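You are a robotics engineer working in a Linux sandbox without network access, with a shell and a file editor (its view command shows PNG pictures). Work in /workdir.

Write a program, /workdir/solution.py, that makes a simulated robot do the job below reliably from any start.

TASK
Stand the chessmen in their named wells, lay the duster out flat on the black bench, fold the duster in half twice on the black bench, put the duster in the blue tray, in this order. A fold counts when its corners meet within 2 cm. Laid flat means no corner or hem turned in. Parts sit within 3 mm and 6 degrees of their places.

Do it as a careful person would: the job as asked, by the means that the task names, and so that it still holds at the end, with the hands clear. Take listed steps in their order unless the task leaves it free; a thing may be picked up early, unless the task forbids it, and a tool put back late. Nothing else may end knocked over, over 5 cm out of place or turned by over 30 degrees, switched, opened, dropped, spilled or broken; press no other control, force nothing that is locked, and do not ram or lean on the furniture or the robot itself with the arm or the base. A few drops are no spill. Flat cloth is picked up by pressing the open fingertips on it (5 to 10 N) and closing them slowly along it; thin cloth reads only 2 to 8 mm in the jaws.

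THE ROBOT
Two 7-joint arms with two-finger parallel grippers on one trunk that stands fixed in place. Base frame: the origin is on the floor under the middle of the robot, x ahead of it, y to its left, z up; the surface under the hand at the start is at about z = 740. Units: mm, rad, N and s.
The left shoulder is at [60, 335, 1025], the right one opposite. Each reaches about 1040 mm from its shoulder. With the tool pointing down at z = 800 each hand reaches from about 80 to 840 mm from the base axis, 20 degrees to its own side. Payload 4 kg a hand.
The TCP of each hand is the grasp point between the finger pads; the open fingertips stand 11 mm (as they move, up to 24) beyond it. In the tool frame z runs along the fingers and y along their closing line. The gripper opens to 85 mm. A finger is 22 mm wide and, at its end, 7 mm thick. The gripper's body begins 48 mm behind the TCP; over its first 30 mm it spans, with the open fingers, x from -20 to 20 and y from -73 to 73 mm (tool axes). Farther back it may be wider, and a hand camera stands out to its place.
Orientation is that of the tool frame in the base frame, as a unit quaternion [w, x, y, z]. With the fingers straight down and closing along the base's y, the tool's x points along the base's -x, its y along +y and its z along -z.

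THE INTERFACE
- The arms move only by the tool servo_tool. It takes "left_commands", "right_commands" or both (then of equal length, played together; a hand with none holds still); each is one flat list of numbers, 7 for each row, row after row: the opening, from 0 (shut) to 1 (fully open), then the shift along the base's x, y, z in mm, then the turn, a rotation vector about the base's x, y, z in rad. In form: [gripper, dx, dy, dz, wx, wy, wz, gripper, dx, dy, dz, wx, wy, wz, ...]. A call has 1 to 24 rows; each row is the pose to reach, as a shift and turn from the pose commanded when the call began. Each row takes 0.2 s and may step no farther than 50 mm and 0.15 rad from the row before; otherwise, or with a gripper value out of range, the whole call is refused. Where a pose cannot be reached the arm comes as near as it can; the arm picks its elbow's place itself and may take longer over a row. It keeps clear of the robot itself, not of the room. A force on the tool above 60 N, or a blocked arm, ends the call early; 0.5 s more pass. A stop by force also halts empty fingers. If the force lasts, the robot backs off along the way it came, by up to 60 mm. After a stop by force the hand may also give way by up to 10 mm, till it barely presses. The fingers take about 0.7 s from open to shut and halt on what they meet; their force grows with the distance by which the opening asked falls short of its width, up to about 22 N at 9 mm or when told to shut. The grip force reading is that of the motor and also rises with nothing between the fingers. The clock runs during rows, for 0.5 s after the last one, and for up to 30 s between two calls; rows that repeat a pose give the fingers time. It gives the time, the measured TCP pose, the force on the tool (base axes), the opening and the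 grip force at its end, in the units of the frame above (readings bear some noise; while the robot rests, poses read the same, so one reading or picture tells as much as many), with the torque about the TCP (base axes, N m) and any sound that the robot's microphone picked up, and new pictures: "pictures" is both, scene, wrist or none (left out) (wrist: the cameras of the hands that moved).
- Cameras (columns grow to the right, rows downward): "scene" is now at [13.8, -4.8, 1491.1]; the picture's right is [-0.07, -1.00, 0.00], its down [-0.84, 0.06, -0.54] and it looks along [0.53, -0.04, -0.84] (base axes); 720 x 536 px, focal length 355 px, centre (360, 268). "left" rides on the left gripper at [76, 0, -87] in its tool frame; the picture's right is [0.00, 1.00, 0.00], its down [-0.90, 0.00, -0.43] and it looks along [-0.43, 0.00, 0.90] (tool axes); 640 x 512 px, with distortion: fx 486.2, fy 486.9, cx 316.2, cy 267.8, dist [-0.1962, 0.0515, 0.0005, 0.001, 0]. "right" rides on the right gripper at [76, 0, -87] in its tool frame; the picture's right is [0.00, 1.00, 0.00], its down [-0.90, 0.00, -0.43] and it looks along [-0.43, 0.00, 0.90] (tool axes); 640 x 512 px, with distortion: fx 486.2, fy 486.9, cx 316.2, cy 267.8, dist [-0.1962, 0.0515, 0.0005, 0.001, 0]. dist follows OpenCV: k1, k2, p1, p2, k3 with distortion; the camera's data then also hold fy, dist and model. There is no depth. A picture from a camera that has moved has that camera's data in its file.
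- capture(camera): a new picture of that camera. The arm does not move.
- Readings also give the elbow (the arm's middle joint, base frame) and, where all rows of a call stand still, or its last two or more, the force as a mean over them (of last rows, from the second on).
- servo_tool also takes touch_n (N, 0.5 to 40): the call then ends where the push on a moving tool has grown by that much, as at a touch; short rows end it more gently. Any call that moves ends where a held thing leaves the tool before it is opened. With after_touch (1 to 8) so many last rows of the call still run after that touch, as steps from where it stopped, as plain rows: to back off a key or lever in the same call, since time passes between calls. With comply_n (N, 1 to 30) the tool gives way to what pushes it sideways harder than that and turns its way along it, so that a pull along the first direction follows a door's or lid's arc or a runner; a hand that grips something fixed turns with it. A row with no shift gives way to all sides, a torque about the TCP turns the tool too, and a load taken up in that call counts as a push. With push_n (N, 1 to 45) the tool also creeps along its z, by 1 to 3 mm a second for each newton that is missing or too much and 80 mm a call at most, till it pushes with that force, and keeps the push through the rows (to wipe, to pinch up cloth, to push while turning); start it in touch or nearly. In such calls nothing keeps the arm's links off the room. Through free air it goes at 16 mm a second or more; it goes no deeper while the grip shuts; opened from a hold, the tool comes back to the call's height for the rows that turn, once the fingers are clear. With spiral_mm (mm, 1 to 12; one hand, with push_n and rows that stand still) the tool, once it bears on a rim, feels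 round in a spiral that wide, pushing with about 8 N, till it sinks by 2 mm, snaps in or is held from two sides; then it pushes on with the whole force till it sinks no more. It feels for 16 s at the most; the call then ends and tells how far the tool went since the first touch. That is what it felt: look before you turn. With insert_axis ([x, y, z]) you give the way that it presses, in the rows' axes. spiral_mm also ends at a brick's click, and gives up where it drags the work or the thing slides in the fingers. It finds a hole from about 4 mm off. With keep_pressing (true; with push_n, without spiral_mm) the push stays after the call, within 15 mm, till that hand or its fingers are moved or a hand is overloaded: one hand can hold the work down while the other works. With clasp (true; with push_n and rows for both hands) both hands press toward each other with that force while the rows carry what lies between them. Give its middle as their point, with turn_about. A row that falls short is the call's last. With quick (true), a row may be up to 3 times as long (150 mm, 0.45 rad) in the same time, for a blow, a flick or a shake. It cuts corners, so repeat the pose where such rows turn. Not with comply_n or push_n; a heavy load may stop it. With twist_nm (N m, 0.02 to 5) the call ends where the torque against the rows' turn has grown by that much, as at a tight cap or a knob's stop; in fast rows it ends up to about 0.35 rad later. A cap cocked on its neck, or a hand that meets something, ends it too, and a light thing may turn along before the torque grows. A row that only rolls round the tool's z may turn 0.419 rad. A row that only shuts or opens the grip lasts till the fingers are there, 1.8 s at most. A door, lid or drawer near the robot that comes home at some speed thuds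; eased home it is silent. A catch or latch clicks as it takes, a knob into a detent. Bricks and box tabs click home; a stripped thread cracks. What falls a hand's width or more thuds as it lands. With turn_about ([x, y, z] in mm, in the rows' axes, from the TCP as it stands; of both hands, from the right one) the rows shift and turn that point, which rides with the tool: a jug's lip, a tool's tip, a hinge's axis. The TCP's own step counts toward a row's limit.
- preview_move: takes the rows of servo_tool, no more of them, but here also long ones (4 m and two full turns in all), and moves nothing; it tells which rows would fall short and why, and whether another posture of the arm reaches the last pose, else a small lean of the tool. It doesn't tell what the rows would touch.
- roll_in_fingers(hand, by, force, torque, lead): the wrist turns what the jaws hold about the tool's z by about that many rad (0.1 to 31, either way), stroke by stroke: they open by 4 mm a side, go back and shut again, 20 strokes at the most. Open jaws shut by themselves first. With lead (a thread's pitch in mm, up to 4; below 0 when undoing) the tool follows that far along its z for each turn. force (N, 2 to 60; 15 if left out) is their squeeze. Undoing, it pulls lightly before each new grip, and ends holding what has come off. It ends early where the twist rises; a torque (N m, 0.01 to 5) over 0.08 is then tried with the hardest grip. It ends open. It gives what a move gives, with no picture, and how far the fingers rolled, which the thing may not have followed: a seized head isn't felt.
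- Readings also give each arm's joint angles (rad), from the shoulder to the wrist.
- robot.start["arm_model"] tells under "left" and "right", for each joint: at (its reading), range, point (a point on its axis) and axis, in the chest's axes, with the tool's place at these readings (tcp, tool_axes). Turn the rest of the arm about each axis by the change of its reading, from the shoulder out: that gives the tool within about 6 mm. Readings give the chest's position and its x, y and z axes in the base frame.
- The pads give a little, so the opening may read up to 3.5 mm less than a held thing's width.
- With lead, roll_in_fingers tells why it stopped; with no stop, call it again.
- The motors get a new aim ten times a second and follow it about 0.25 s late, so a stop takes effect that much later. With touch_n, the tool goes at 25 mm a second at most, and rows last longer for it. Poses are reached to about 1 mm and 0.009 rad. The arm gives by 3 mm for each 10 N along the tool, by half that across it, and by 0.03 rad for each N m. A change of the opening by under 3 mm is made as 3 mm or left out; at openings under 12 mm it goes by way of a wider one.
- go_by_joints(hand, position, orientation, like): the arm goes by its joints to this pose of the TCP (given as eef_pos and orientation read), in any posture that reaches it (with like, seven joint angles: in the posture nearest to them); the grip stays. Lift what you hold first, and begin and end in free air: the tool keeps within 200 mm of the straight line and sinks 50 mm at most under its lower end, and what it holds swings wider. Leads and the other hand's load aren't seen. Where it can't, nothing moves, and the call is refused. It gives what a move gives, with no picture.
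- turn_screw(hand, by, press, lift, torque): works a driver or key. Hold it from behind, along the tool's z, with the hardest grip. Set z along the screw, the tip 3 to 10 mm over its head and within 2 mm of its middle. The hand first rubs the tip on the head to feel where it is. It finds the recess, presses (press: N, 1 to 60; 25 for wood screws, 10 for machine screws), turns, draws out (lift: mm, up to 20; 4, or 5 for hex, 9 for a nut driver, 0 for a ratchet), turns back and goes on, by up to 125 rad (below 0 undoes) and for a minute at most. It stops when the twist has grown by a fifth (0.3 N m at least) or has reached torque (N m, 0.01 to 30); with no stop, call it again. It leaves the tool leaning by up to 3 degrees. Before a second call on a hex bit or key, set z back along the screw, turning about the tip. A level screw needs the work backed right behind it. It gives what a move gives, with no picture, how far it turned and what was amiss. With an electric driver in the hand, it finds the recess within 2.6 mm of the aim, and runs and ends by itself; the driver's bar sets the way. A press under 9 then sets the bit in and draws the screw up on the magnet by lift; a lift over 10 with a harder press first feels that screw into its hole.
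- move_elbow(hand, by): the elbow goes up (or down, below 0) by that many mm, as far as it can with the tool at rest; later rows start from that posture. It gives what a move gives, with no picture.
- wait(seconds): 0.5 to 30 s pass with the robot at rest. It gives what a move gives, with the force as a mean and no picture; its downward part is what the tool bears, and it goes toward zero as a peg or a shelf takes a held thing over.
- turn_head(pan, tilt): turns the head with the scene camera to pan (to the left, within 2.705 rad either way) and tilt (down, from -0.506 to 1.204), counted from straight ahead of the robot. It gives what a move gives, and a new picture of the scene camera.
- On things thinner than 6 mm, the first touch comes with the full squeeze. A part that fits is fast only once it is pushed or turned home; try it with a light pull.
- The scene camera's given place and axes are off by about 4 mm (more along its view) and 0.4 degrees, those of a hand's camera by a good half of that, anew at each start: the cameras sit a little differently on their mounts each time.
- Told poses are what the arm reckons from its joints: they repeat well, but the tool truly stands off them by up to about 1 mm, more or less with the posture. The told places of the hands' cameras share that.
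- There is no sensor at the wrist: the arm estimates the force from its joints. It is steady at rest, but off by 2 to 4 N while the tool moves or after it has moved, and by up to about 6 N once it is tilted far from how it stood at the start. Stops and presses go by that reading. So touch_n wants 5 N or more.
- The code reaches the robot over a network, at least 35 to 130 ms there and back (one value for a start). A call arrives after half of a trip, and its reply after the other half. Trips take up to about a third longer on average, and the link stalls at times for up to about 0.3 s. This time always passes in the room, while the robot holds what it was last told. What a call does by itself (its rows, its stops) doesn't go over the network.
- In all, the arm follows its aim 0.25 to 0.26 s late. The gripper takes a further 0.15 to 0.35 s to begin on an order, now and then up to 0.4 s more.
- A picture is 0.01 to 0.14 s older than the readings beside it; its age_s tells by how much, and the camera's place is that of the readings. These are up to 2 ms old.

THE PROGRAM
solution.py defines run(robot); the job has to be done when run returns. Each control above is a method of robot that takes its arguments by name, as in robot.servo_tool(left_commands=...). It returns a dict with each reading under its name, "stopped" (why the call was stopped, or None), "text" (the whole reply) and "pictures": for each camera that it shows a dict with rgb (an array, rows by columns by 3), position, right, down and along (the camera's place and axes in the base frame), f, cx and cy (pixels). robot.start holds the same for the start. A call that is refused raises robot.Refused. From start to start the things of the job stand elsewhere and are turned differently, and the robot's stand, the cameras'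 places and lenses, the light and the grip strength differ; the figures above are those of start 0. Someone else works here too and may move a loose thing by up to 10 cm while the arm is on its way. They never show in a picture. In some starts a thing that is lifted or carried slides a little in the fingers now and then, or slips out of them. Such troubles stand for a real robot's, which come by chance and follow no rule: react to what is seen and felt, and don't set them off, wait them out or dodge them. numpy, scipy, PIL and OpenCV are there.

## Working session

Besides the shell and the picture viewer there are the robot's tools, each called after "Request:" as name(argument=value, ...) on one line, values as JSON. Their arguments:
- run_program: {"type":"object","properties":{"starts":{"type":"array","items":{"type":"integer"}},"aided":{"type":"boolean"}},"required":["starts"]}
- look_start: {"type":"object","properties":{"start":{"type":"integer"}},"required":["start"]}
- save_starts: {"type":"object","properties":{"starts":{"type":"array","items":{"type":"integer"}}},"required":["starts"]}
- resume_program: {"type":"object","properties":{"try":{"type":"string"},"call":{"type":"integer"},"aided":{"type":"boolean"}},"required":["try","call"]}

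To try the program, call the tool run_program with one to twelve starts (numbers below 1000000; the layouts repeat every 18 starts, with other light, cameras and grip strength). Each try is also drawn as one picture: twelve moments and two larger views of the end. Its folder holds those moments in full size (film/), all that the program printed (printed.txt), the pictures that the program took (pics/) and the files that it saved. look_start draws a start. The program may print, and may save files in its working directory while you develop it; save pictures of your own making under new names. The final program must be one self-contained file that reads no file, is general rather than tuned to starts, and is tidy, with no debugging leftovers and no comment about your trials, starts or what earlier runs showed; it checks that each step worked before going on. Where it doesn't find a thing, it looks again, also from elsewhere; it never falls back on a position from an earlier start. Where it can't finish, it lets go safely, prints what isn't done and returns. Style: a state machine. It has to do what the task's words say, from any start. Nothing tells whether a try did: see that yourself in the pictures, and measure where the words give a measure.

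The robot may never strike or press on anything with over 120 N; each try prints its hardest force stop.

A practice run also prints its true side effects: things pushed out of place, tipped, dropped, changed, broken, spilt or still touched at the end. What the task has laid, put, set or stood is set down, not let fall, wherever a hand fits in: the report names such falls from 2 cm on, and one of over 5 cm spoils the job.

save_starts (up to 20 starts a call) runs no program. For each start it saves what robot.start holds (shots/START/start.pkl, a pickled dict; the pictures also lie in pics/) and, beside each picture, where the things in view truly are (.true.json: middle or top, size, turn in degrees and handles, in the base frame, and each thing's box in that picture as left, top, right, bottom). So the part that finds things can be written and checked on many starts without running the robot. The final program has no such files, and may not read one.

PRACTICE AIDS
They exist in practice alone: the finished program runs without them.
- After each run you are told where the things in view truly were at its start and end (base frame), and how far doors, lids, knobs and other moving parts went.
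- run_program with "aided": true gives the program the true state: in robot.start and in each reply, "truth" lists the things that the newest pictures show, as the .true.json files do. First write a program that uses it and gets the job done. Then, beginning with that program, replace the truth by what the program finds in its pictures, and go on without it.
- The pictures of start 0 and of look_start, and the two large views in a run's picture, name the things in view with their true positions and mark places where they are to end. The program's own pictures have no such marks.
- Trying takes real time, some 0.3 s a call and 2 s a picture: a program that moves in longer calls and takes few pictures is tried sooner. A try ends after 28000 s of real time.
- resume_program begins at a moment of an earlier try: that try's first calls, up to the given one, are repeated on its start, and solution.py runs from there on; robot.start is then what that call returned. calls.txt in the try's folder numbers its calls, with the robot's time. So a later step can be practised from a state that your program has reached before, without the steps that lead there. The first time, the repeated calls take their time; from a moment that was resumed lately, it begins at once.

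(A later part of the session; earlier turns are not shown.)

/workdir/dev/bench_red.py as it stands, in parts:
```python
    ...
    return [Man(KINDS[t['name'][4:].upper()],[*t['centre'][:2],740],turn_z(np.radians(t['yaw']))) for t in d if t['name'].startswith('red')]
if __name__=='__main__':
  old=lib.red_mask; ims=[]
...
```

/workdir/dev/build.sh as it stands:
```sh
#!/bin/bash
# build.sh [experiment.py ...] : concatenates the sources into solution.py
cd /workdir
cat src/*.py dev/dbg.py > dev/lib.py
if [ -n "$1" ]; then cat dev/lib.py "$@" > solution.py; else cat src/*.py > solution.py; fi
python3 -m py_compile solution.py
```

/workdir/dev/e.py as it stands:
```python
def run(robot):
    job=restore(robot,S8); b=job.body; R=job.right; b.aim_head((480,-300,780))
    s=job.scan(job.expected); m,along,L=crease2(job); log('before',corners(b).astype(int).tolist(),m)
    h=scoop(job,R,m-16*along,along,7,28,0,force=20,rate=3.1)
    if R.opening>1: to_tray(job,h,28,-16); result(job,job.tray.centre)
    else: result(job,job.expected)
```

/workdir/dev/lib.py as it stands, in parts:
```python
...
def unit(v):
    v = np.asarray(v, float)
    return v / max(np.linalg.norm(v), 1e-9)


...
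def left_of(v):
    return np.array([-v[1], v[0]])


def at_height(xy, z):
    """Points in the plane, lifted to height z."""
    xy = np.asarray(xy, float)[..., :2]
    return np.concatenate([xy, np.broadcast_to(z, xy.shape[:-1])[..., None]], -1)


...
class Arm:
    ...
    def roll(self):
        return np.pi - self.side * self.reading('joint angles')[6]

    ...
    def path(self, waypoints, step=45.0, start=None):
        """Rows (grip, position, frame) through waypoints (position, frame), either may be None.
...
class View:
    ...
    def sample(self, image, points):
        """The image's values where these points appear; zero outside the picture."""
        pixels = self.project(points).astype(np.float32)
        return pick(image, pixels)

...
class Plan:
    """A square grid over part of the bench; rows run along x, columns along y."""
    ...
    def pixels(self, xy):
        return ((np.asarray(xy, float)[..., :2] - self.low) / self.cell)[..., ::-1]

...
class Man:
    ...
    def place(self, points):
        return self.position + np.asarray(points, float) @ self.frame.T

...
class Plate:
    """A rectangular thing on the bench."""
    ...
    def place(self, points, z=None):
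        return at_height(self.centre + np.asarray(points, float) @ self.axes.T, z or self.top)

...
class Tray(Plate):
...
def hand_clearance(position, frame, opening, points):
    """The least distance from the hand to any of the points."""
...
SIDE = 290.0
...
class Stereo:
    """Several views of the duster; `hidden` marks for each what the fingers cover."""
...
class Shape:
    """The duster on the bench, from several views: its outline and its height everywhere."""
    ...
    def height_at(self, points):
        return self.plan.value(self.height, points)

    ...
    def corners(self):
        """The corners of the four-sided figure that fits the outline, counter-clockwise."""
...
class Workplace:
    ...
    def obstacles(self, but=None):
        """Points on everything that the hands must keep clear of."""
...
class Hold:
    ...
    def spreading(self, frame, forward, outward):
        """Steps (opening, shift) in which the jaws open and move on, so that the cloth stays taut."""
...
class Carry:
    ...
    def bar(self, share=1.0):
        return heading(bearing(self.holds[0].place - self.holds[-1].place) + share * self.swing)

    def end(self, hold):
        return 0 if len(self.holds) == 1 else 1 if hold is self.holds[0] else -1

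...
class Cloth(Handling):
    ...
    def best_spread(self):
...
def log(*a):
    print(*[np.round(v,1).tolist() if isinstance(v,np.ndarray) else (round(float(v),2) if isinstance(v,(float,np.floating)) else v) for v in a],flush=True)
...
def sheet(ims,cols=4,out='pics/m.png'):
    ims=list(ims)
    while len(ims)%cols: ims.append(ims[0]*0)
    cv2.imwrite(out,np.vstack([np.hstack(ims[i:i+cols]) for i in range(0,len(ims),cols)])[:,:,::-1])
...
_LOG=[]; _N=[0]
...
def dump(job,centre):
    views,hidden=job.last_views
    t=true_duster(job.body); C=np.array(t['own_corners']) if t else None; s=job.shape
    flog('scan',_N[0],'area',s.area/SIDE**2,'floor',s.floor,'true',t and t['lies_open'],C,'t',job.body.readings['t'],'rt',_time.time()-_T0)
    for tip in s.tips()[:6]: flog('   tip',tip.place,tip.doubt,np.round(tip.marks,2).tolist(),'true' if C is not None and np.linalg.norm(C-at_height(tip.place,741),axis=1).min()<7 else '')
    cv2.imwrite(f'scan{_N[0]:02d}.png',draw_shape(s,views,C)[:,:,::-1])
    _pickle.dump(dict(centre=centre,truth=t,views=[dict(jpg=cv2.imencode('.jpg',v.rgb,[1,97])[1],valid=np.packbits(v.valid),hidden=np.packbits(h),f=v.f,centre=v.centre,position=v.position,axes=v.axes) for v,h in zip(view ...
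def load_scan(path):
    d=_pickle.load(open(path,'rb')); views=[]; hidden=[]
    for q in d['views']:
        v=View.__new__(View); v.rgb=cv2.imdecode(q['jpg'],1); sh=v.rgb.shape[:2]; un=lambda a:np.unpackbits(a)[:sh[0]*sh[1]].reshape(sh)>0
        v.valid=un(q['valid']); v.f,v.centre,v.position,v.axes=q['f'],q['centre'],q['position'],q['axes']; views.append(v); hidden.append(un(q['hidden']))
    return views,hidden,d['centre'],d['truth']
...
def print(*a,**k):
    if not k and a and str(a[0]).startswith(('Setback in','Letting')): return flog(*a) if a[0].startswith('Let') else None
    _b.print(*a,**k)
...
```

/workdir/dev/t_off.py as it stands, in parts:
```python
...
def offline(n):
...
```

View /workdir/runs/059_start8/shots.png

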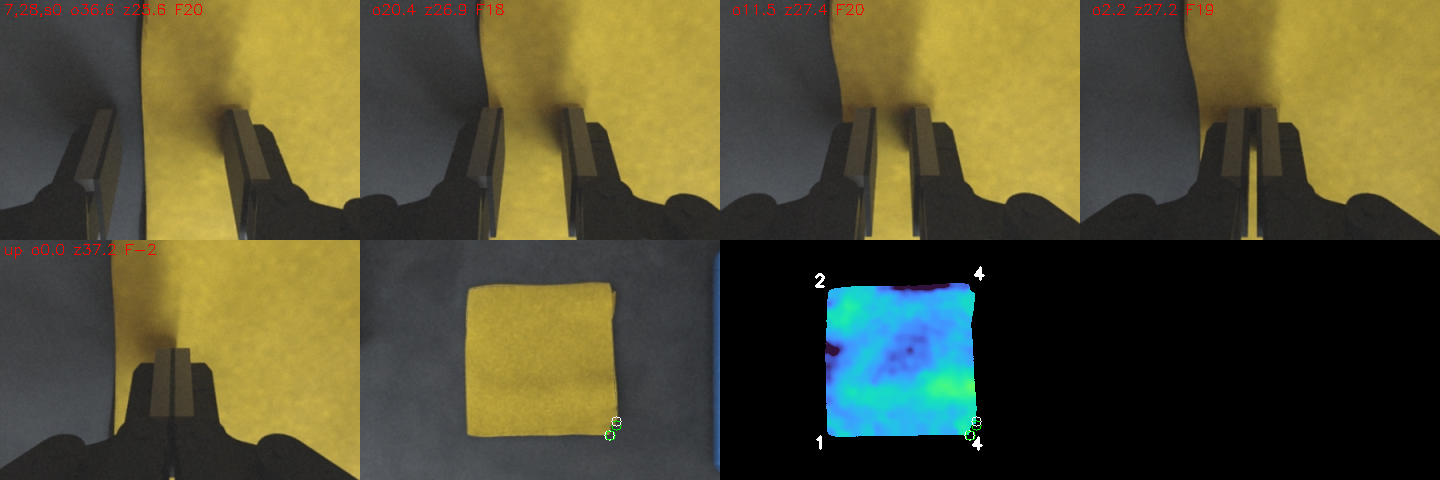

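```bash
cd /workdir && dev/build.sh dev/x8.py && cat > dev/t.py <<'E'
import sys; sys.path.insert(0,'dev')
import lib; from lib import *
lib._LOG.append(open('/dev/null','w'))
ims=[]
for s,n in ((4,18),(7,14),(8,14),(10,12),(15,19),(16,10)):
    views,hidden,c,t=load_scan(f'runs/054_start{s}/scan{n:02d}.pkl'); sh=Shape(Stereo(views,hidden),c)
    cs=sh.corners(); sides=np.roll(cs,-1,0)-cs; k=np.argmin([left_of(unit(x))@[1,0] for x in sides]); al=unit(sides[k]); m=cs[k]+sides[k]/2
    print(s,'floor',round(sh.floor,1),np.array(t['own_corners']).astype(int).tolist())
    for o in (-58,-22,22,58): print('   ',o,[round(float(sh.height_at(m+o*al+d*left_of(al))+sh.floor+1)) for d in (3,6,10,15,20,25,30,40,50,70)])
    p=Plan(sh.centre-100,sh.centre+100,.5); ims.append(views[0].sample(views[0].rgb,at_height(p.points,746))[::-1,::-1].astype(np.uint8)[:400,:400].copy())
    for q in t['own_corners']: cv2.circle(ims[-1],tuple(int(v) for v in 399-p.pixels(np.array(q[:2]))),2,(255,0,0),-1)
sheet(ims,3)
E
python3 dev/t.py
```

```text
4 floor 1.3 [[402, 35, 741], [398, 31, 746], [395, 33, 747], [402, 34, 747]]
    -58 [6, 6, 7, 7, 6, 6, 6, 5, 3, 2]
    -22 [5, 5, 6, 6, 5, 5, 4, 4, 4, 4]
    22 [8, 8, 10, 11, 9, 7, 6, 3, 2, 2]
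    58 [8, 9, 8, 7, 6, 4, 3, 3, 3, 3]
7 floor 1.4 [[418, -78, 741], [425, -77, 743], [437, -82, 741], [425, -81, 741]]
    -58 [17, 16, 14, 13, 11, 8, 6, 4, 3, 4]
    -22 [16, 15, 13, 12, 10, 7, 6, 4, 3, 3]
    22 [15, 15, 15, 13, 12, 10, 8, 5, 3, 3]
    58 [10, 10, 9, 8, 7, 7, 7, 7, 5, 5]
8 floor 1.5 [[476, -171, 744], [477, -172, 741], [486, -178, 741], [491, -178, 753]]
    -58 [2, 3, 5, 6, 6, 6, 6, 4, 4, 5]
    -22 [3, 4, 5, 5, 5, 5, 4, 3, 2, 3]
    22 [6, 6, 6, 5, 5, 5, 6, 6, 6, 5]
    58 [8, 8, 8, 8, 8, 7, 8, 7, 5, 3]
10 floor 1.1 [[457, 76, 742], [455, 75, 745], [456, 80, 746], [465, 79, 741]]
    -58 [11, 11, 9, 7, 6, 6, 5, 4, 3, 2]
    -22 [11, 11, 11, 9, 8, 6, 6, 4, 3, 2]
    22 [13, 13, 13, 12, 11, 10, 9, 9, 8, 5]
    58 [15, 13, 12, 11, 9, 8, 7, 6, 6, 4]
15 floor 0.9 [[403, 90, 745], [409, 84, 741], [403, 84, 741], [399, 88, 742]]
    -58 [12, 11, 10, 5, 4, 4, 3, 3, 1, 3]
    -22 [10, 10, 11, 11, 11, 10, 9, 6, 3, 2]
    22 [13, 14, 12, 10, 9, 8, 6, 4, 3, 2]
    58 [14, 13, 10, 9, 7, 7, 6, 5, 5, 4]
16 floor 1.7 [[411, -121, 746], [411, -118, 745], [412, -119, 741], [415, -120, 741]]
    -58 [13, 13, 12, 12, 10, 8, 6, 4, 4, 4]
    -22 [13, 12, 12, 11, 9, 8, 7, 7, 7, 6]
    22 [12, 12, 12, 11, 10, 9, 7, 5, 3, 3]
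    58 [11, 11, 11, 11, 10, 10, 10, 8, 6, 3]
```

View /workdir/pics/m.png

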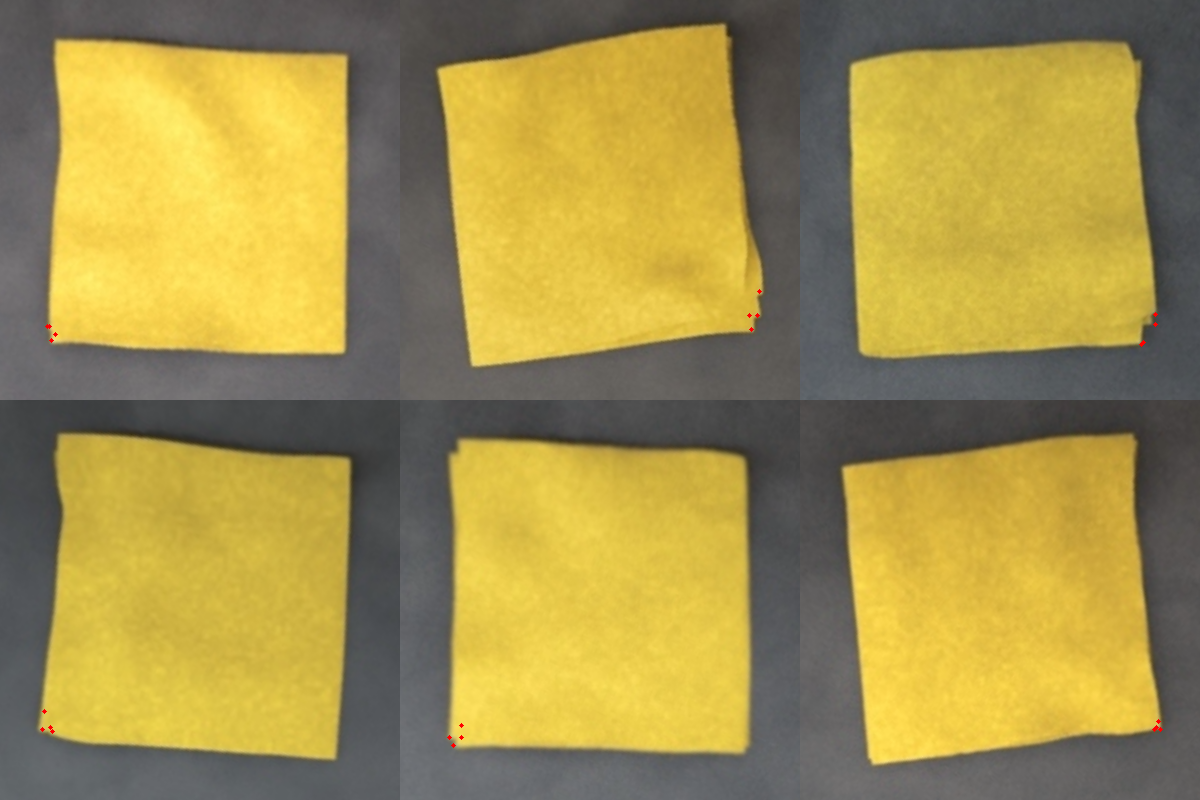

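```bash
cd /workdir && for s in 4 7 8 10 15 16; do awk '/STATE second_fold/{p=1} p&&/ hang [0-9]|snap laid|stretched/{print} /STATE put_in/{if(p)exit}' runs/054_start$s/log.txt | cut -c1-130; done; grep -n "snap laid" runs/054_start8/log.txt | head -3; sed -n 556,561p runs/054_start8/trace.txt | cut -c1-220; cat runs/054_start8/calls.txt | sed -n 553,562p | cut -c1-160
```

```text
 hang 2.87 0.26 2 [518.5, -47.0] 0 0.5 1
  stretched 122.81 0.24 3.1 4.1
  snap laid call 603 l [518.1, 13.2, 753.2] 3.7 r [518.5, -107.2, 750.9] 4.1 [[-118, 142, -10], [-121, 138, -5], [-124, 140, -3], 
 hang 3.0 0.43 2 [526.5, 10.0] 0 0.3 1
  stretched 122.41 -0.14 3.7 3.1
  snap laid call 582 l [527.0, 69.6, 751.0] 3.7 r [527.3, -49.0, 755.6] 4.1 [[-112, -27, -15], [-105, -26, -13], [-93, -31, -15], 
 hang 3.62 0.72 2 [596.5, -96.0] 0 0.5 16
  stretched 123.09 0.68 1.9 3.3
  snap laid call 558 l [595.8, -34.9, 752.4] 2.2 r [596.0, -156.1, 753.0] 3.7 [[-120, -15, -9], [-119, -16, -12], [-110, -22, -12]
 hang 3.25 0.44 2 [572.5, -5.0] 0 0.5 15
  stretched 124.38 2.09 3.2 4.0
  snap laid call 595 l [573.4, 55.8, 753.0] 4.4 r [572.8, -66.4, 751.4] 4.0 [[-115, 142, -10], [-117, 142, -6], [-115, 147, -5], [
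 hang 3.02 0.46 2 [524.5, 10.0] 0 0.3 0
  stretched 124.41 0.91 4.1 2.4
  snap laid call 698 l [525.0, 71.9, 752.5] 4.1 r [524.5, -51.6, 750.0] 2.4 [[-120, 143, -5], [-114, 136, -9], [-121, 136, -9], [-
 hang 3.12 0.35 2 [522.5, -31.0] 0 0.3 17
  stretched 123.01 1.23 2.0 5.6
  snap laid call 415 l [522.5, 29.7, 751.0] 2.0 r [522.3, -92.0, 752.0] 4.4 [[-111, -29, -7], [-111, -26, -8], [-110, -27, -11], [
350:  snap laid call 522 l [447.4, 40.0, 749.1] 1.9 r [699.5, -27.8, 750.9] 1.9 [[-302, -43, -9], [-20, -125, -10], [-12, -130, -7], [-295, -53, 0]]
368:  snap laid call 558 l [595.8, -34.9, 752.4] 2.2 r [596.0, -156.1, 753.0] 3.7 [[-120, -15, -9], [-119, -16, -12], [-110, -22, -12], [-105, -22, 0]]
409:  snap laid call 644 l [451.6, 380.9, 989.0] 85.1 r [591.4, -400.3, 754.8] 1.9 [[-179, 120, -14], [-92, 156, 6], [-136, -65, -10], [-85, -67, 0]]
556 1050.9 servo_t |l 556.5 -32.5 795.4 F -1.3 -1.8 -0.4 o 1.9 q 0.3 1.2 -0.7 0.8 0.4 1.4 -2.3 |r 559.0 -156.5 792.3 F 0.5 -1.0 -1.8 o 3.0 q 0.3 1.1 0.2 1.0 -0.3 1.5 -1.7 
557 1052.1 servo_t |l 601.6 -30.9 775.3 F -1.0 -0.3 -0.3 o 2.2 q 0.3 1.3 -0.7 0.7 0.4 1.4 -2.2 |r 605.5 -156.9 775.0 F -2.1 -0.7 3.7 o 3.7 q 0.3 1.2 0.2 0.7 -0.3 1.6 -1.7 
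558 1052.1 capture camera=right |l 601.6 -30.9 775.3 F -1.0 -0.3 -0.3 o 2.2 q 0.3 1.3 -0.7 0.7 0.4 1.4 -2.2 |r 605.5 -156.9 775.0 F -2.1 -0.7 3.7 o 3.7 q 0.3 1.2 0.2 0.7 -0.3 1.6 -1.7 
559 1054.3 servo_t |l 601.6 -30.8 775.4 F -0.9 -0.1 -0.8 o 24.4 q 0.3 1.3 -0.7 0.7 0.4 1.4 -2.2 |r 605.9 -156.7 774.9 F -1.0 -1.4 -1.3 o 24.4 q 0.3 1.2 0.2 0.7 -0.3 1.6 -1.7 
560 1056.1 servo_t |l 646.0 -30.2 816.1 F -1.4 -1.8 -1.8 o 24.4 q 0.3 1.2 -0.7 0.7 0.4 1.3 -2.1 |r 648.7 -159.1 812.2 F 0.0 -1.6 -1.8 o 24.4 q 0.3 1.1 0.2 0.7 -0.3 1.5 -1.7 
561 1057.5 servo_t |l 639.7 -34.0 934.3 F -0.4 -2.1 0.2 o 24.4 q 0.4 1.0 -0.6 0.7 0.5 1.4 -2.3 |r 642.2 -155.7 933.0 F 0.2 -0.9 -1.6 o 24.4 q 0.4 0.8 0.3 1.0 -0.2 1.3 -1.7 
553 1042.0 s servo_tool
554 1045.8 s servo_tool
555 1045.9 s capture
556 1050.9 s servo_tool
557 1052.1 s servo_tool
558 1052.2 s capture
559 1054.3 s servo_tool
560 1056.1 s servo_tool
561 1057.5 s servo_tool
562 1061.8 s servo_tool
```

```bash
cd /workdir && for s in 12 6 0 3; do echo == $s; grep -E "^(tray \[|lane)" runs/054_start$s/log.txt | head -2; grep -E "stand seen" runs/054_start$s/log.txt | tail -1; grep -E "fit in" runs/054_start$s/log.txt | awk '{printf "%s/%s ",$3,$4}'; echo; done; grep -n -E "class Stand" -A12 src/f_stand.py | head -40; python3 dev/seq2.py 054_start12:7-22
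```

```text
== 12
tray [-0.6, 0.4, -0.1] [-0.1, -0.7, -0.1] [440.2, -430.4, -0.0] front 224.0
lane [498.0, -159.0, -0.1] -8.0 -294.38 135.79 1.56
stand seen [579.0, 93.0, 1.5] 0.74
-7/182.62 0/197.47 -7/180.62 0/261.59 0/258.51 -14/234.9 0/260.16 -21/199.47 0/258.08 0/266.82 -14/223.64 0/265.87 -14/219.6 -14/229.84 -14/224.12 -14/229.06 
== 6
tray [0.9, -0.8, 1.7] [0.6, 1.1, 0.1] [439.5, -430.8, -0.0] front 222.0
lane [468.0, -138.0, 0.0] 0.0 -246.0 269.53 0.36
stand seen [564.0, 177.0, 2.0] 0.7
0/162.25 0/198.1 0/214.06 0/210.82 0/217.15 0/193.07 0/249.51 0/255.54 0/267.3 0/211.95 0/274.25 0/221.36 0/288.65 0/265.95 0/257.55 0/259.76 
== 0
tray [1.0, -0.2, -3.9] [0.1, 0.9, 0.1] [440.2, -429.7, -0.0] front 220.0
lane [494.0, -138.0, -0.1] -8.0 -294.38 181.32 0.73
stand seen [573.0, 138.0, 1.4] 0.47
0/0.0 0/214.98 0/230.36 0/262.05 0/0.0 0/247.19 0/191.16 0/217.1 0/208.37 0/268.23 0/260.61 0/202.8 0/256.88 
== 3
tray [1.3, -1.4, -3.2] [0.8, 1.4, 0.1] [438.5, -381.9, -0.0] front 218.0
lane [478.0, -103.0, 0.0] 0.0 -260.0 191.39 0.74
stand seen [522.0, 183.0, 2.0] 0.49
0/0.0 0/0.0 0/202.8 0/226.87 0/262.5 0/0.0 0/189.2 0/238.25 0/160.41 0/169.3 0/180.45 0/126.33 0/205.4 0/260.84 0/245.1 
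52:class Stand(Plate):
53-    half, top = np.array([105.0, 60.0]), STAND_TOP
54-    edges = edge_model(half, 5, WELLS)
55-
56-    @staticmethod
57-    def shade(view):
58-        return channels(view).mean(0)
59-
60-
61-class Tray(Plate):
62-    half, top = np.array([110.0, 110.0]), BENCH_Z + 21.0
63-    edges = edge_model(half, 25)
64-
```

View /workdir/pics/m.png

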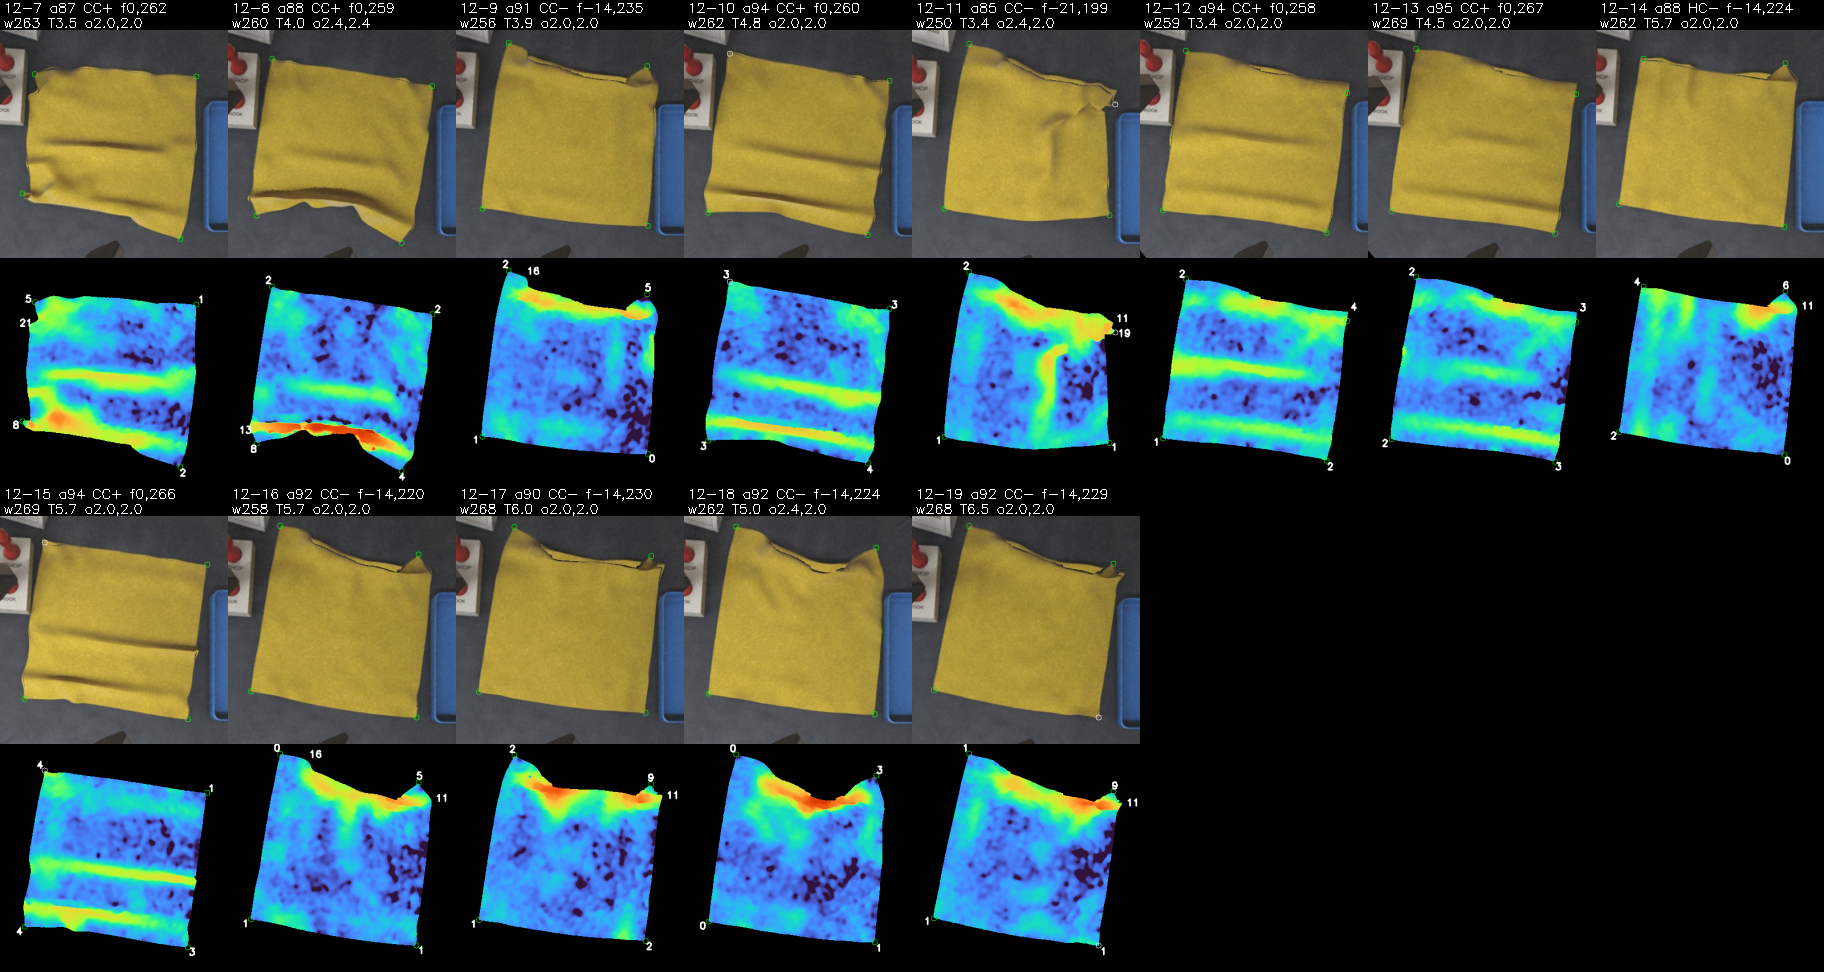

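```bash
cd /workdir && cat > dev/t_scan.py <<'E'
import sys,re,json; sys.path.insert(0,'dev')
from t_off import *
def from_log(run,n):
    s=int(run.split('start')[1]); job=offline(s%18); job.loose=[]; job.seated=set(range(8)); job.labels=['BISHOP','QUEEN','KING','BISHOP','ROOK','KNIGHT','KNIGHT','ROOK']
    for l in open(f'runs/{run}/log.txt'):
        L=[json.loads(x) for x in re.findall(r'\[[-0-9., ]*\]',l)]
        if l.startswith('tray ['): job.tray=Tray(*L[2]); job.front=float(l.split()[-1])
        if l.startswith('tray view') : job.tray=Tray(*L[0])
        if l.startswith('lane'): w=l.split(']')[1].split(); job.lane=Plate(*L[0][:2],np.radians(float(w[0]))); job.lane.front,job.lane.back=float(w[1]),float(w[2])
        if l.startswith(f'scan {n} '): break
    views,hidden,c,t=load_scan(f'runs/{run}/scan{n:02d}.pkl'); job.shape=Shape(Stereo(views,hidden),c); job.truth=t
    return job
E
cat > dev/t.py <<'E'
import sys; sys.path.insert(0,'dev')
from t_scan import *
job=from_log('054_start12',15); print(job.stand.pose,job.tray.pose,job.lane.pose)
carry,rising,laying=job.best_spread(); print([(h.arm.name,h.place.round(),round(np.degrees(h.yaw)),round(np.degrees(h.turn))) for h in carry.holds],carry.width)
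carry.width=258; obstacles=job.obstacles(); forward=unit(laying[-1][0]-laying[0][0]); print([(m.round(),r) for m,r,*_ in laying])
for aside in (0,-7,-14,-21,-30,-40):
    st=[(m+aside*job.lane.axes[:,1],*r) for m,*r in laying]; out=[]
    for hold in carry.holds:
        poses=carry.poses(hold,st[-4:]); p,f=poses[-1]; o,sh=hold.spreading(f,forward,carry.end(hold)*carry.bar())[-1]
        out.append(([round(min(hand_clearance(a+t*(b-a),f,0,obstacles) for t in (.3,.6,1))) for (a,_),(b,_) in zip(poses,poses[1:])],round(hand_clearance(p+sh,f,o,obstacles)),(p+sh).round().tolist(),f[:,0].round(1).tolist()))
    print(aside,*out)
E
python3 dev/t.py
```

```text
[579.         94.         -1.6231562] [ 440.3 -430.6   -0. ] [ 4.9800000e+02 -1.5900000e+02 -1.3962634e-01]
 spread 1.82 1.87 CC- ([599.0, -314.0], 0.9) ([638.0, -32.0], 3.8)
[('left', array([600., -46.]), 87, 0), ('right', array([ 565., -292.]), 82, 0)] 248.72412569821694
[(array([ 172., -113.]), 300), (array([ 172., -113.]), 100), (array([ 236., -122.]), 45), (array([ 531., -164.]), 28), (array([ 592., -172.]), 26), (array([ 580., -171.]), 11)]
0 ([16, 17, 20], 16, [644.0, -41.0, 775.0], [-0.0, -1.0, 0.0]) ([19, 14, 13], 19, [606.0, -311.0, 775.0], [-0.1, -1.0, 0.0])
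-7 ([23, 24, 27], 23, [643.0, -48.0, 775.0], [-0.0, -1.0, 0.0]) ([13, 8, 6], 17, [605.0, -317.0, 775.0], [-0.1, -1.0, 0.0])
-14 ([29, 31, 34], 29, [642.0, -55.0, 775.0], [-0.0, -1.0, 0.0]) ([8, 6, 1], 16, [604.0, -324.0, 775.0], [-0.1, -1.0, 0.0])
-21 ([36, 38, 40], 36, [641.0, -62.0, 775.0], [-0.0, -1.0, 0.0]) ([7, 6, 0], 15, [603.0, -331.0, 775.0], [-0.1, -1.0, 0.0])
-30 ([40, 40, 40], 40, [640.0, -71.0, 775.0], [-0.0, -1.0, 0.0]) ([7, 6, 0], 14, [602.0, -340.0, 775.0], [-0.1, -1.0, 0.0])
-40 ([40, 40, 40], 40, [638.0, -80.0, 775.0], [-0.0, -1.0, 0.0]) ([7, 6, 0], 13, [600.0, -350.0, 775.0], [-0.1, -1.0, 0.0])
```

```bash
cd /workdir && grep -H "^HEM" runs/054_start*/log.txt | sed 's/runs.054_//; s/.log.txt//' | tr '\n' ' '; python3 dev/seq2.py 054_start1:4-11 054_start6:8-15
```

```text
start0:HEM [37, 48] start1:HEM [37, 48] start10:HEM [37, 48] start12:HEM [37, 48] start15:HEM [28.5, 42] start16:HEM [28.5, 42] start3:HEM [28.5, 42] start4:HEM [37, 48] start5:HEM [28.5, 42] start6:HEM [28.5, 42] start7:HEM [28.5, 42] start8:HEM [37, 48] 
```

View /workdir/pics/m.png

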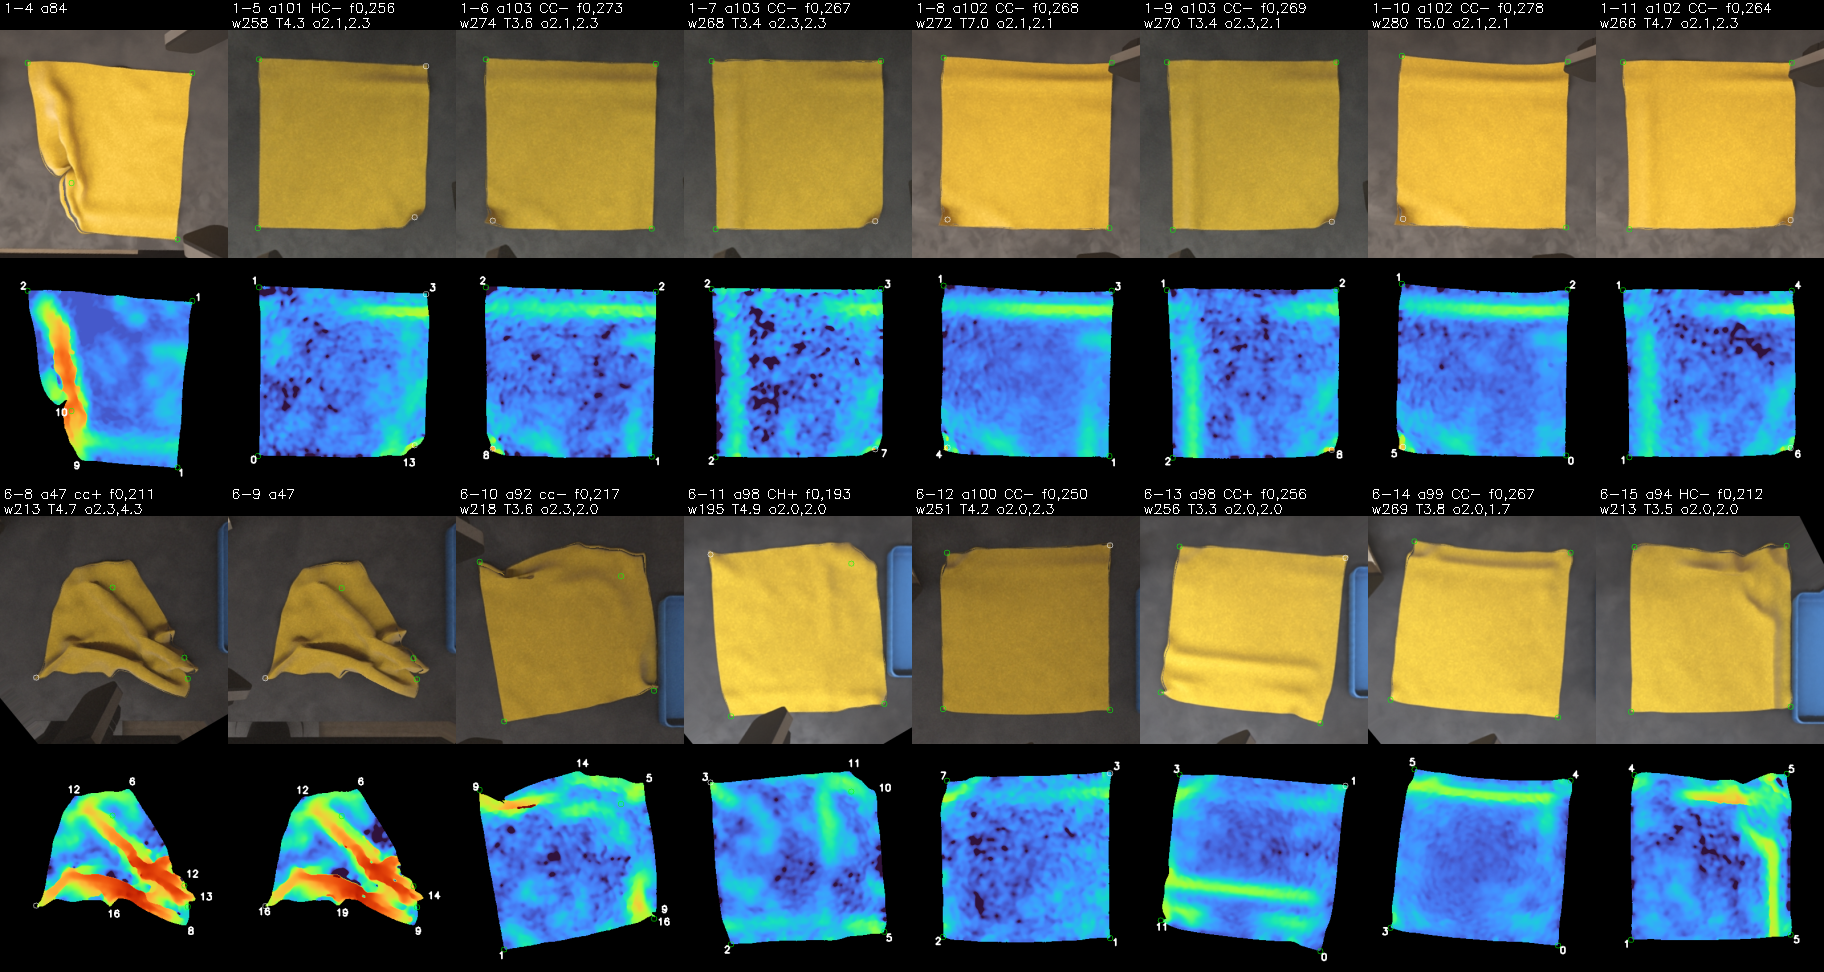

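```bash
cd /workdir && grep -h "untidy 1" runs/054_start*/log.txt; for p in "5 276" "5 283" "5 425" "10 289" "3 442" "8 286"; do set -- $p; echo "== $1 $2"; grep -B3 -E "^SETBACK.* call $2\$" runs/054_start$1/log.txt | cut -c1-330; done; sed -n 272,283p runs/054_start5/trace.txt | cut -c1-260
```

```text
  untidy 1 [0.27, 0.39, 0.37, 0.04, 0.17] [296.0, 147.1, 295.2, 146.8]
  untidy 1 [13.69, 1.6, 1.82, 2.37, 2.48] [155.3, 142.4, 140.1, 78.1]
  untidy 1 [0.61, 0.14, 0.15, 0.18, 0.13] [295.4, 147.8, 299.7, 147.3]
  untidy 1 [0.2, 0.53, 0.57, 0.22, 0.36] [148.7, 291.4, 145.1, 294.1]
  untidy 1 [0.34, 0.31, 0.24, 0.37, 0.5] [289.3, 147.6, 290.7, 143.2]
  untidy 1 [0.7, 1.22, 1.44, 0.24, 0.66] [145.6, 296.3, 142.8, 300.7]
  untidy 1 [0.48, 0.24, 0.26, 0.11, 0.19] [297.1, 146.5, 298.3, 145.6]
  untidy 1 [0.37, 1.02, 1.12, 0.16, 0.63] [142.5, 296.7, 146.3, 294.7]
  untidy 1 [0.53, 1.06, 1.19, 0.26, 0.6] [146.1, 298.8, 145.8, 295.0]
  untidy 1 [0.27, 0.39, 0.4, 0.25, 0.21] [290.5, 146.4, 296.0, 145.6]
  untidy 1 [0.64, 0.63, 0.74, 0.16, 0.41] [300.0, 145.7, 298.6, 146.1]
== 5 276
  pinched left [581.7, -52.0] 49 2.5
  pinched right [560.3, -156.9] 49 2.5
short left [580.9, -52.7, 826.8] [584.1, 15.6, 1144.5] [-6.4, -9.5, 10.9] [0.2, 1.3, -1.4, 0.9, 1.3, 1.6, -2.4] stopped in row 3 (left hand): the arm was blocked (hand on the other arm); the commanded pose is now the measured one
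SETBACK Setback('the left hand did not arrive: stopped in row 3 (left hand): the arm was blocked (hand on the other arm); the commanded pose is now the measured one') t 407.6 call 276
== 5 283
straighten left [0.1, 1.1, -1.5, 1.4, 1.1, 1.6, -2.8] [0.7, 0.6, 0.0, 1.4, 0.0, 1.1, -2.0]
STATE find_duster t 425.4 rt 576.11
short left [381.5, 536.0, 1035.8] [383.7, 532.8, 1053.9] [2.5, 1.6, -0.5] [-1.5, 0.4, -1.2, 1.6, 0.4, 1.3, 1.6] None
SETBACK Setback('the left hand did not arrive: out of reach') t 430.8 call 283
== 5 425
  snap hang call 420 l [374.2, 130.1, 898.1] 2.2 r [631.8, 129.1, 900.2] 2.2 [[-275, -1, -124], [-268, -16, -126], [22, -7, -127], [17, 10, -125]]
  snap laid call 422 l [374.5, -90.6, 748.8] 2.2 r [632.0, -91.5, 749.1] 2.2 [[-276, 125, -8], [-271, 127, -8], [20, 129, -8], [17, 127, 1]]
short left [374.1, -136.5, 910.9] [374.2, -135.7, 934.0] [-3.2, -0.1, 0.2] [1.0, 0.7, 0.0, 1.2, 0.0, 1.2, -1.0] None
SETBACK Setback('the left hand did not arrive: out of reach') t 793.1 call 425
== 10 289
choose KNIGHT [468.0, 450.0, 740.0] [-0.0, 0.0, 1.0] well 5 [0.0, 0.0] 0.0 7.55 t 466.8
STATE take t 466.8 rt 494.64
short left [466.6, 450.5, 908.3] [468.0, 450.0, 911.7] [1.6, 0.1, 6.8] [0.4, 1.4, 2.1, 1.8, 1.9, -2.1, -3.1] None
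SETBACK Setback('the left hand did not arrive: out of reach') t 474.0 call 289
== 3 442
  pinched left [392.4, 23.2] 49 1.4
  pinched right [379.8, -222.3] 49 2.2
  pinched left [396.5, 18.8] 56 1.4
SETBACK Setback('the duster could not be pinched') t 728.2 call 442
== 8 286
  pinched left [601.5, -104.4] 56 1.9
  pinched right [426.1, -118.2] 56 2.2
  stretched 300.08 3.65 2.2 2.2
SETBACK Setback('there is no room to lay the duster down') t 414.3 call 286
272 396.0 servo_t |l 581.9 -52.4 767.5 F 0.1 2.5 1.5 o 49.0 q 0.3 1.2 -0.8 1.0 0.8 1.2 -2.3 |r 561.0 -157.3 770.3 F -0.7 -1.7 -3.8 o 49.7 q 0.4 0.8 0.1 1.5 -0.1 0.8 -2.0 
273 398.2 servo_t push_n=7.0 |l 582.8 -52.5 762.6 F -0.6 5.2 8.0 o 49.3 q 0.3 1.2 -0.8 1.0 0.8 1.2 -2.3 |r 562.1 -156.9 761.8 F -3.6 -3.8 5.7 o 49.7 q 0.4 0.9 0.1 1.5 -0.1 0.8 -2.0 
274 402.4 servo_t push_n=7.0 |l 582.7 -52.9 765.7 F 0.6 5.5 8.8 o 2.5 q 0.3 1.2 -0.8 1.0 0.8 1.2 -2.3 |r 562.2 -156.7 764.7 F -1.3 -3.0 6.7 o 2.5 q 0.4 0.8 0.1 1.6 -0.1 0.7 -2.0 
275 403.8 servo_t |l 581.3 -52.6 790.6 F 0.2 1.8 -0.2 o 2.5 q 0.3 1.2 -0.8 1.0 0.8 1.3 -2.3 |r 561.0 -157.0 789.5 F -0.9 -2.5 -1.1 o 2.5 q 0.4 0.8 0.1 1.5 -0.1 0.8 -2.0 
276 407.6 servo_t |l 580.9 -52.7 826.8 F 0.6 0.8 1.6 o 2.5 q 0.2 1.3 -1.4 0.9 1.3 1.6 -2.4 |r 561.1 -156.2 825.4 F -0.7 1.9 0.0 o 2.2 q 0.8 0.9 0.8 1.5 -0.7 1.0 -1.5 stopped in row 3 (left hand): the arm was blocked (hand on the other a
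277 412.0 servo_t |l 453.6 -8.2 790.9 F -0.7 2.7 2.1 o 2.5 q 0.1 1.3 -1.3 1.5 1.2 1.3 -2.8 |r 433.0 -113.0 791.9 F -1.3 -3.1 -1.9 o 2.2 q 1.0 0.8 0.8 1.9 -0.7 0.8 -1.6 
278 413.4 servo_t |l 453.3 -7.7 790.8 F 0.5 2.3 0.7 o 30.2 q 0.1 1.3 -1.3 1.6 1.2 1.3 -2.9 |r 432.6 -112.9 791.8 F -1.3 -2.3 -1.6 o 2.2 q 1.0 0.8 0.8 1.9 -0.7 0.8 -1.6 
279 414.6 servo_t |l 453.5 -7.6 790.7 F 0.8 2.3 0.6 o 30.2 q 0.1 1.3 -1.3 1.5 1.2 1.4 -2.9 |r 432.8 -113.1 791.9 F -1.2 -2.7 -2.9 o 30.2 q 1.0 0.8 0.8 1.9 -0.7 0.8 -1.6 
280 416.9 servo_t |l 454.4 -7.6 915.1 F -1.0 -0.6 0.5 o 30.2 q 0.1 1.1 -1.5 1.4 1.1 1.6 -2.8 |r 432.9 -112.0 792.2 F -1.2 0.8 -1.6 o 29.9 q 1.0 0.8 0.8 1.9 -0.7 0.8 -1.6 
281 421.5 go_by_j hand=left |l 454.6 -7.8 915.0 F 0.2 -0.3 -0.3 o 30.2 q 0.7 0.6 0.0 1.4 -0.0 1.1 -2.0 |r 432.9 -112.0 792.2 F -1.7 0.8 -1.8 o 29.9 q 1.0 0.8 0.8 1.9 -0.7 0.8 -1.6 
282 425.4 servo_t |l 457.6 -11.7 932.8 F -2.1 0.8 27.1 o 30.2 q 0.7 0.6 0.0 1.4 -0.0 1.1 -1.9 |r 430.0 -116.6 901.6 F 1.1 -2.2 -28.3 o 29.9 q 0.4 0.5 -0.2 1.7 0.2 1.0 -2.4 
283 430.8 servo_t |l 381.5 536.0 1035.8 F -1.3 -0.8 0.6 o 30.2 q -1.5 0.4 -1.2 1.6 0.4 1.3 1.6 |r 432.8 -111.8 914.9 F -0.7 0.7 -1.1 o 29.9 q 0.3 0.5 -0.3 1.7 0.1 1.0 -2.4 
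```

```bash
cd /workdir && cat > dev/t_two.py <<'E'
import sys,glob,pickle,os; sys.path.insert(0,'dev')
import lib; from lib import *
lib._LOG.append(open('/dev/null','w'))
# cache shapes of twice-folded scans
DB=pickle.load(open('dev/two.pkl','rb')) if os.path.exists('dev/two.pkl') else {}
for f in sorted(glob.glob('runs/0[4-9]*/scan*.pkl')):
    if f in DB: continue
    d=pickle.load(open(f,'rb')); t=d['truth']; DB[f]=None
    if not t: continue
    C=np.array(t['own_corners']); g=np.linalg.norm(C[:,None]-C,axis=2).max()
    if g>60: continue
    views,hidden,c,t=load_scan(f); sh=Shape(Stereo(views,hidden),c)
    if .2<sh.area/SIDE**2<.31: DB[f]=(sh,C,g)
pickle.dump(DB,open('dev/two.pkl','wb'))
if __name__=='__main__':
  for f,v in sorted(((f,v) for f,v in DB.items() if v),key=lambda x:x[1][2]):
    sh,C,g=v; cs=sh.corners(); k=np.linalg.norm(cs-C[:,:2].mean(0),axis=1).argmin(); cs=np.roll(cs,-k,0); L=np.linalg.norm(np.roll(cs,-1,0)-cs,axis=1)
    sides=np.roll(cs,-1,0)-cs; beyond=np.max([(sh.outline-a)@-left_of(unit(s)) for a,s in zip(cs,sides)],0); miss=[np.linalg.norm(sh.outline-c,axis=1).min() for c in cs]
    h=sh.height+sh.floor; core=ndimage.binary_erosion(sh.mask,iterations=4); far=core&((sh.plan.points[...,0]<cs[:,0].max()-45))
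    print(f[5:-4].replace('start','').replace('/scan','-'),'tray' if sh.centre[1]<-280 else 'bench','gap',round(g),'L',L.round().astype(int),'bey',round(beyond.min()),round(beyond.max()),'miss',np.round(miss).astype(int),'h',np.percentile(h[core],[10,50,99]).round(),np.percentile(h[far],99).round(),'dz',round(np.ptp(C[:,2])))
E
python3 dev/t_two.py
```

```text
045_4-01 tray gap 5 L [147 143 144 147] bey -2 1 miss [2 2 3 3] h [ 5.  7. 16.] 9.0 dz 2
053_9-02 tray gap 6 L [145 144 143 148] bey -3 1 miss [1 2 4 3] h [ 6.  7. 16.] 12.0 dz 3
054_16-10 bench gap 6 L [144 144 147 146] bey -2 2 miss [1 1 2 2] h [ 2.  4. 11.] 7.0 dz 5
054_16-11 tray gap 8 L [142 144 146 146] bey -2 2 miss [1 1 2 3] h [ 5.  7. 15.] 10.0 dz 7
054_7-15 tray gap 9 L [144 143 148 146] bey -2 1 miss [2 2 1 3] h [ 8.  9. 16.] 13.0 dz 2
054_4-18 bench gap 9 L [150 149 142 150] bey -3 3 miss [3 3 1 1] h [1. 3. 9.] 6.0 dz 6
053_9-01 bench gap 10 L [147 145 148 149] bey -1 1 miss [1 1 2 2] h [ 1.  2. 12.] 5.0 dz 3
054_15-19 bench gap 11 L [148 148 147 150] bey -3 1 miss [1 3 3 5] h [ 1.  3. 12.] 6.0 dz 4
042_4-00 bench gap 11 L [150 147 145 149] bey -3 1 miss [4 2 2 1] h [ 2.  4. 13.] 5.0 dz 3
043_4-00 bench gap 11 L [150 147 145 149] bey -3 1 miss [4 3 2 1] h [ 2.  4. 12.] 5.0 dz 3
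044_4-00 bench gap 11 L [150 147 145 149] bey -3 1 miss [4 3 2 1] h [ 1.  3. 12.] 4.0 dz 3
045_4-00 bench gap 11 L [150 147 145 149] bey -3 2 miss [4 3 2 1] h [ 1.  3. 12.] 4.0 dz 3
054_10-12 bench gap 11 L [148 146 143 151] bey -3 3 miss [4 2 1 2] h [ 1.  4. 12.] 7.0 dz 5
054_15-20 tray gap 12 L [152 146 140 143] bey -4 2 miss [3 5 3 0] h [ 5.  7. 17.] 13.0 dz 2
044_4-01 tray gap 13 L [144 143 146 146] bey -3 1 miss [3 1 2 2] h [ 5.  8. 17.] 12.0 dz 2
043_4-01 tray gap 16 L [145 143 146 152] bey -7 1 miss [9 1 2 1] h [ 6.  8. 17.] 15.0 dz 1
054_8-14 bench gap 19 L [154 143 148 149] bey -6 3 miss [7 5 3 4] h [2. 4. 8.] 7.0 dz 12
055_8-00 bench gap 19 L [154 143 148 149] bey -6 3 miss [7 5 3 4] h [1. 3. 7.] 7.0 dz 12
056_8-00 bench gap 19 L [154 143 148 149] bey -6 3 miss [7 5 3 4] h [2. 4. 8.] 8.0 dz 12
057_8-00 bench gap 19 L [154 143 148 149] bey -6 3 miss [8 5 3 4] h [1. 3. 7.] 7.0 dz 12
058_8-00 bench gap 19 L [154 143 148 149] bey -6 3 miss [8 5 3 4] h [1. 3. 7.] 7.0 dz 12
059_8-00 bench gap 19 L [154 143 148 149] bey -6 3 miss [7 5 3 4] h [2. 4. 8.] 7.0 dz 12
059_8-01 bench gap 19 L [151 144 148 150] bey -6 3 miss [7 3 4 4] h [1. 3. 7.] 7.0 dz 12
054_7-14 bench gap 19 L [149 144 147 150] bey -4 2 miss [6 2 0 3] h [ 1.  3. 14.] 9.0 dz 2
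050_6-15 bench gap 20 L [148 148 146 150] bey -6 1 miss [7 2 2 8] h [ 1.  3. 16.] 16.0 dz 4
054_4-19 tray gap 22 L [154 149 135 146] bey -7 3 miss [8 7 2 1] h [ 6.  8. 20.] 20.0 dz 7
040_4-00 bench gap 22 L [157 141 142 154] bey -10 4 miss [ 7  2  1 12] h [ 4.  7. 18.] 14.0 dz 7
041_4-00 bench gap 22 L [153 143 149 153] bey -6 3 miss [7 4 1 7] h [ 2.  5. 15.] 16.0 dz 5
054_8-15 bench gap 28 L [153 144 141 148] bey -5 2 miss [5 5 3 3] h [ 5.  8. 17.] 15.0 dz 13
055_8-01 bench gap 29 L [151 144 147 148] bey -5 2 miss [6 4 4 3] h [ 2.  5. 14.] 14.0 dz 14
050_4-40 bench gap 31 L [158 145 145 162] bey -14 3 miss [15  4  2 13] h [ 3.  6. 16.] 14.0 dz 5
055_8-02 bench gap 32 L [154 143 146 152] bey -5 4 miss [6 5 2 6] h [ 2.  5. 18.] 17.0 dz 14
057_8-01 tray gap 37 L [157 141 142 148] bey -5 2 miss [7 2 2 4] h [ 6.  9. 29.] 29.0 dz 14
052_9-00 bench gap 39 L [145 143 149 142] bey -2 3 miss [1 2 3 3] h [ 4. 11. 19.] 19.0 dz 1
055_8-03 bench gap 39 L [159 144 153 147] bey -5 3 miss [5 4 6 3] h [ 2.  4. 16.] 15.0 dz 13
050_6-16 tray gap 40 L [165 141 136 171] bey -20 3 miss [25  4  2 11] h [ 7. 10. 23.] 24.0 dz 4
050_9-35 bench gap 46 L [139 149 146 154] bey -11 6 miss [14  5  2  1] h [ 4. 13. 28.] 28.0 dz 10
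050_9-36 tray gap 50 L [160 147 135 157] bey -18 3 miss [21  7  2  1] h [ 7. 10. 22.] 16.0 dz 2
050_6-42 bench gap 51 L [163 144 145 152] bey -12 2 miss [14  8 13 15] h [ 4. 10. 33.] 33.0 dz 4
050_4-16 bench gap 60 L [164 148 153 134] bey -12 6 miss [ 8 13 10  5] h [ 2. 15. 23.] 23.0 dz 10
```

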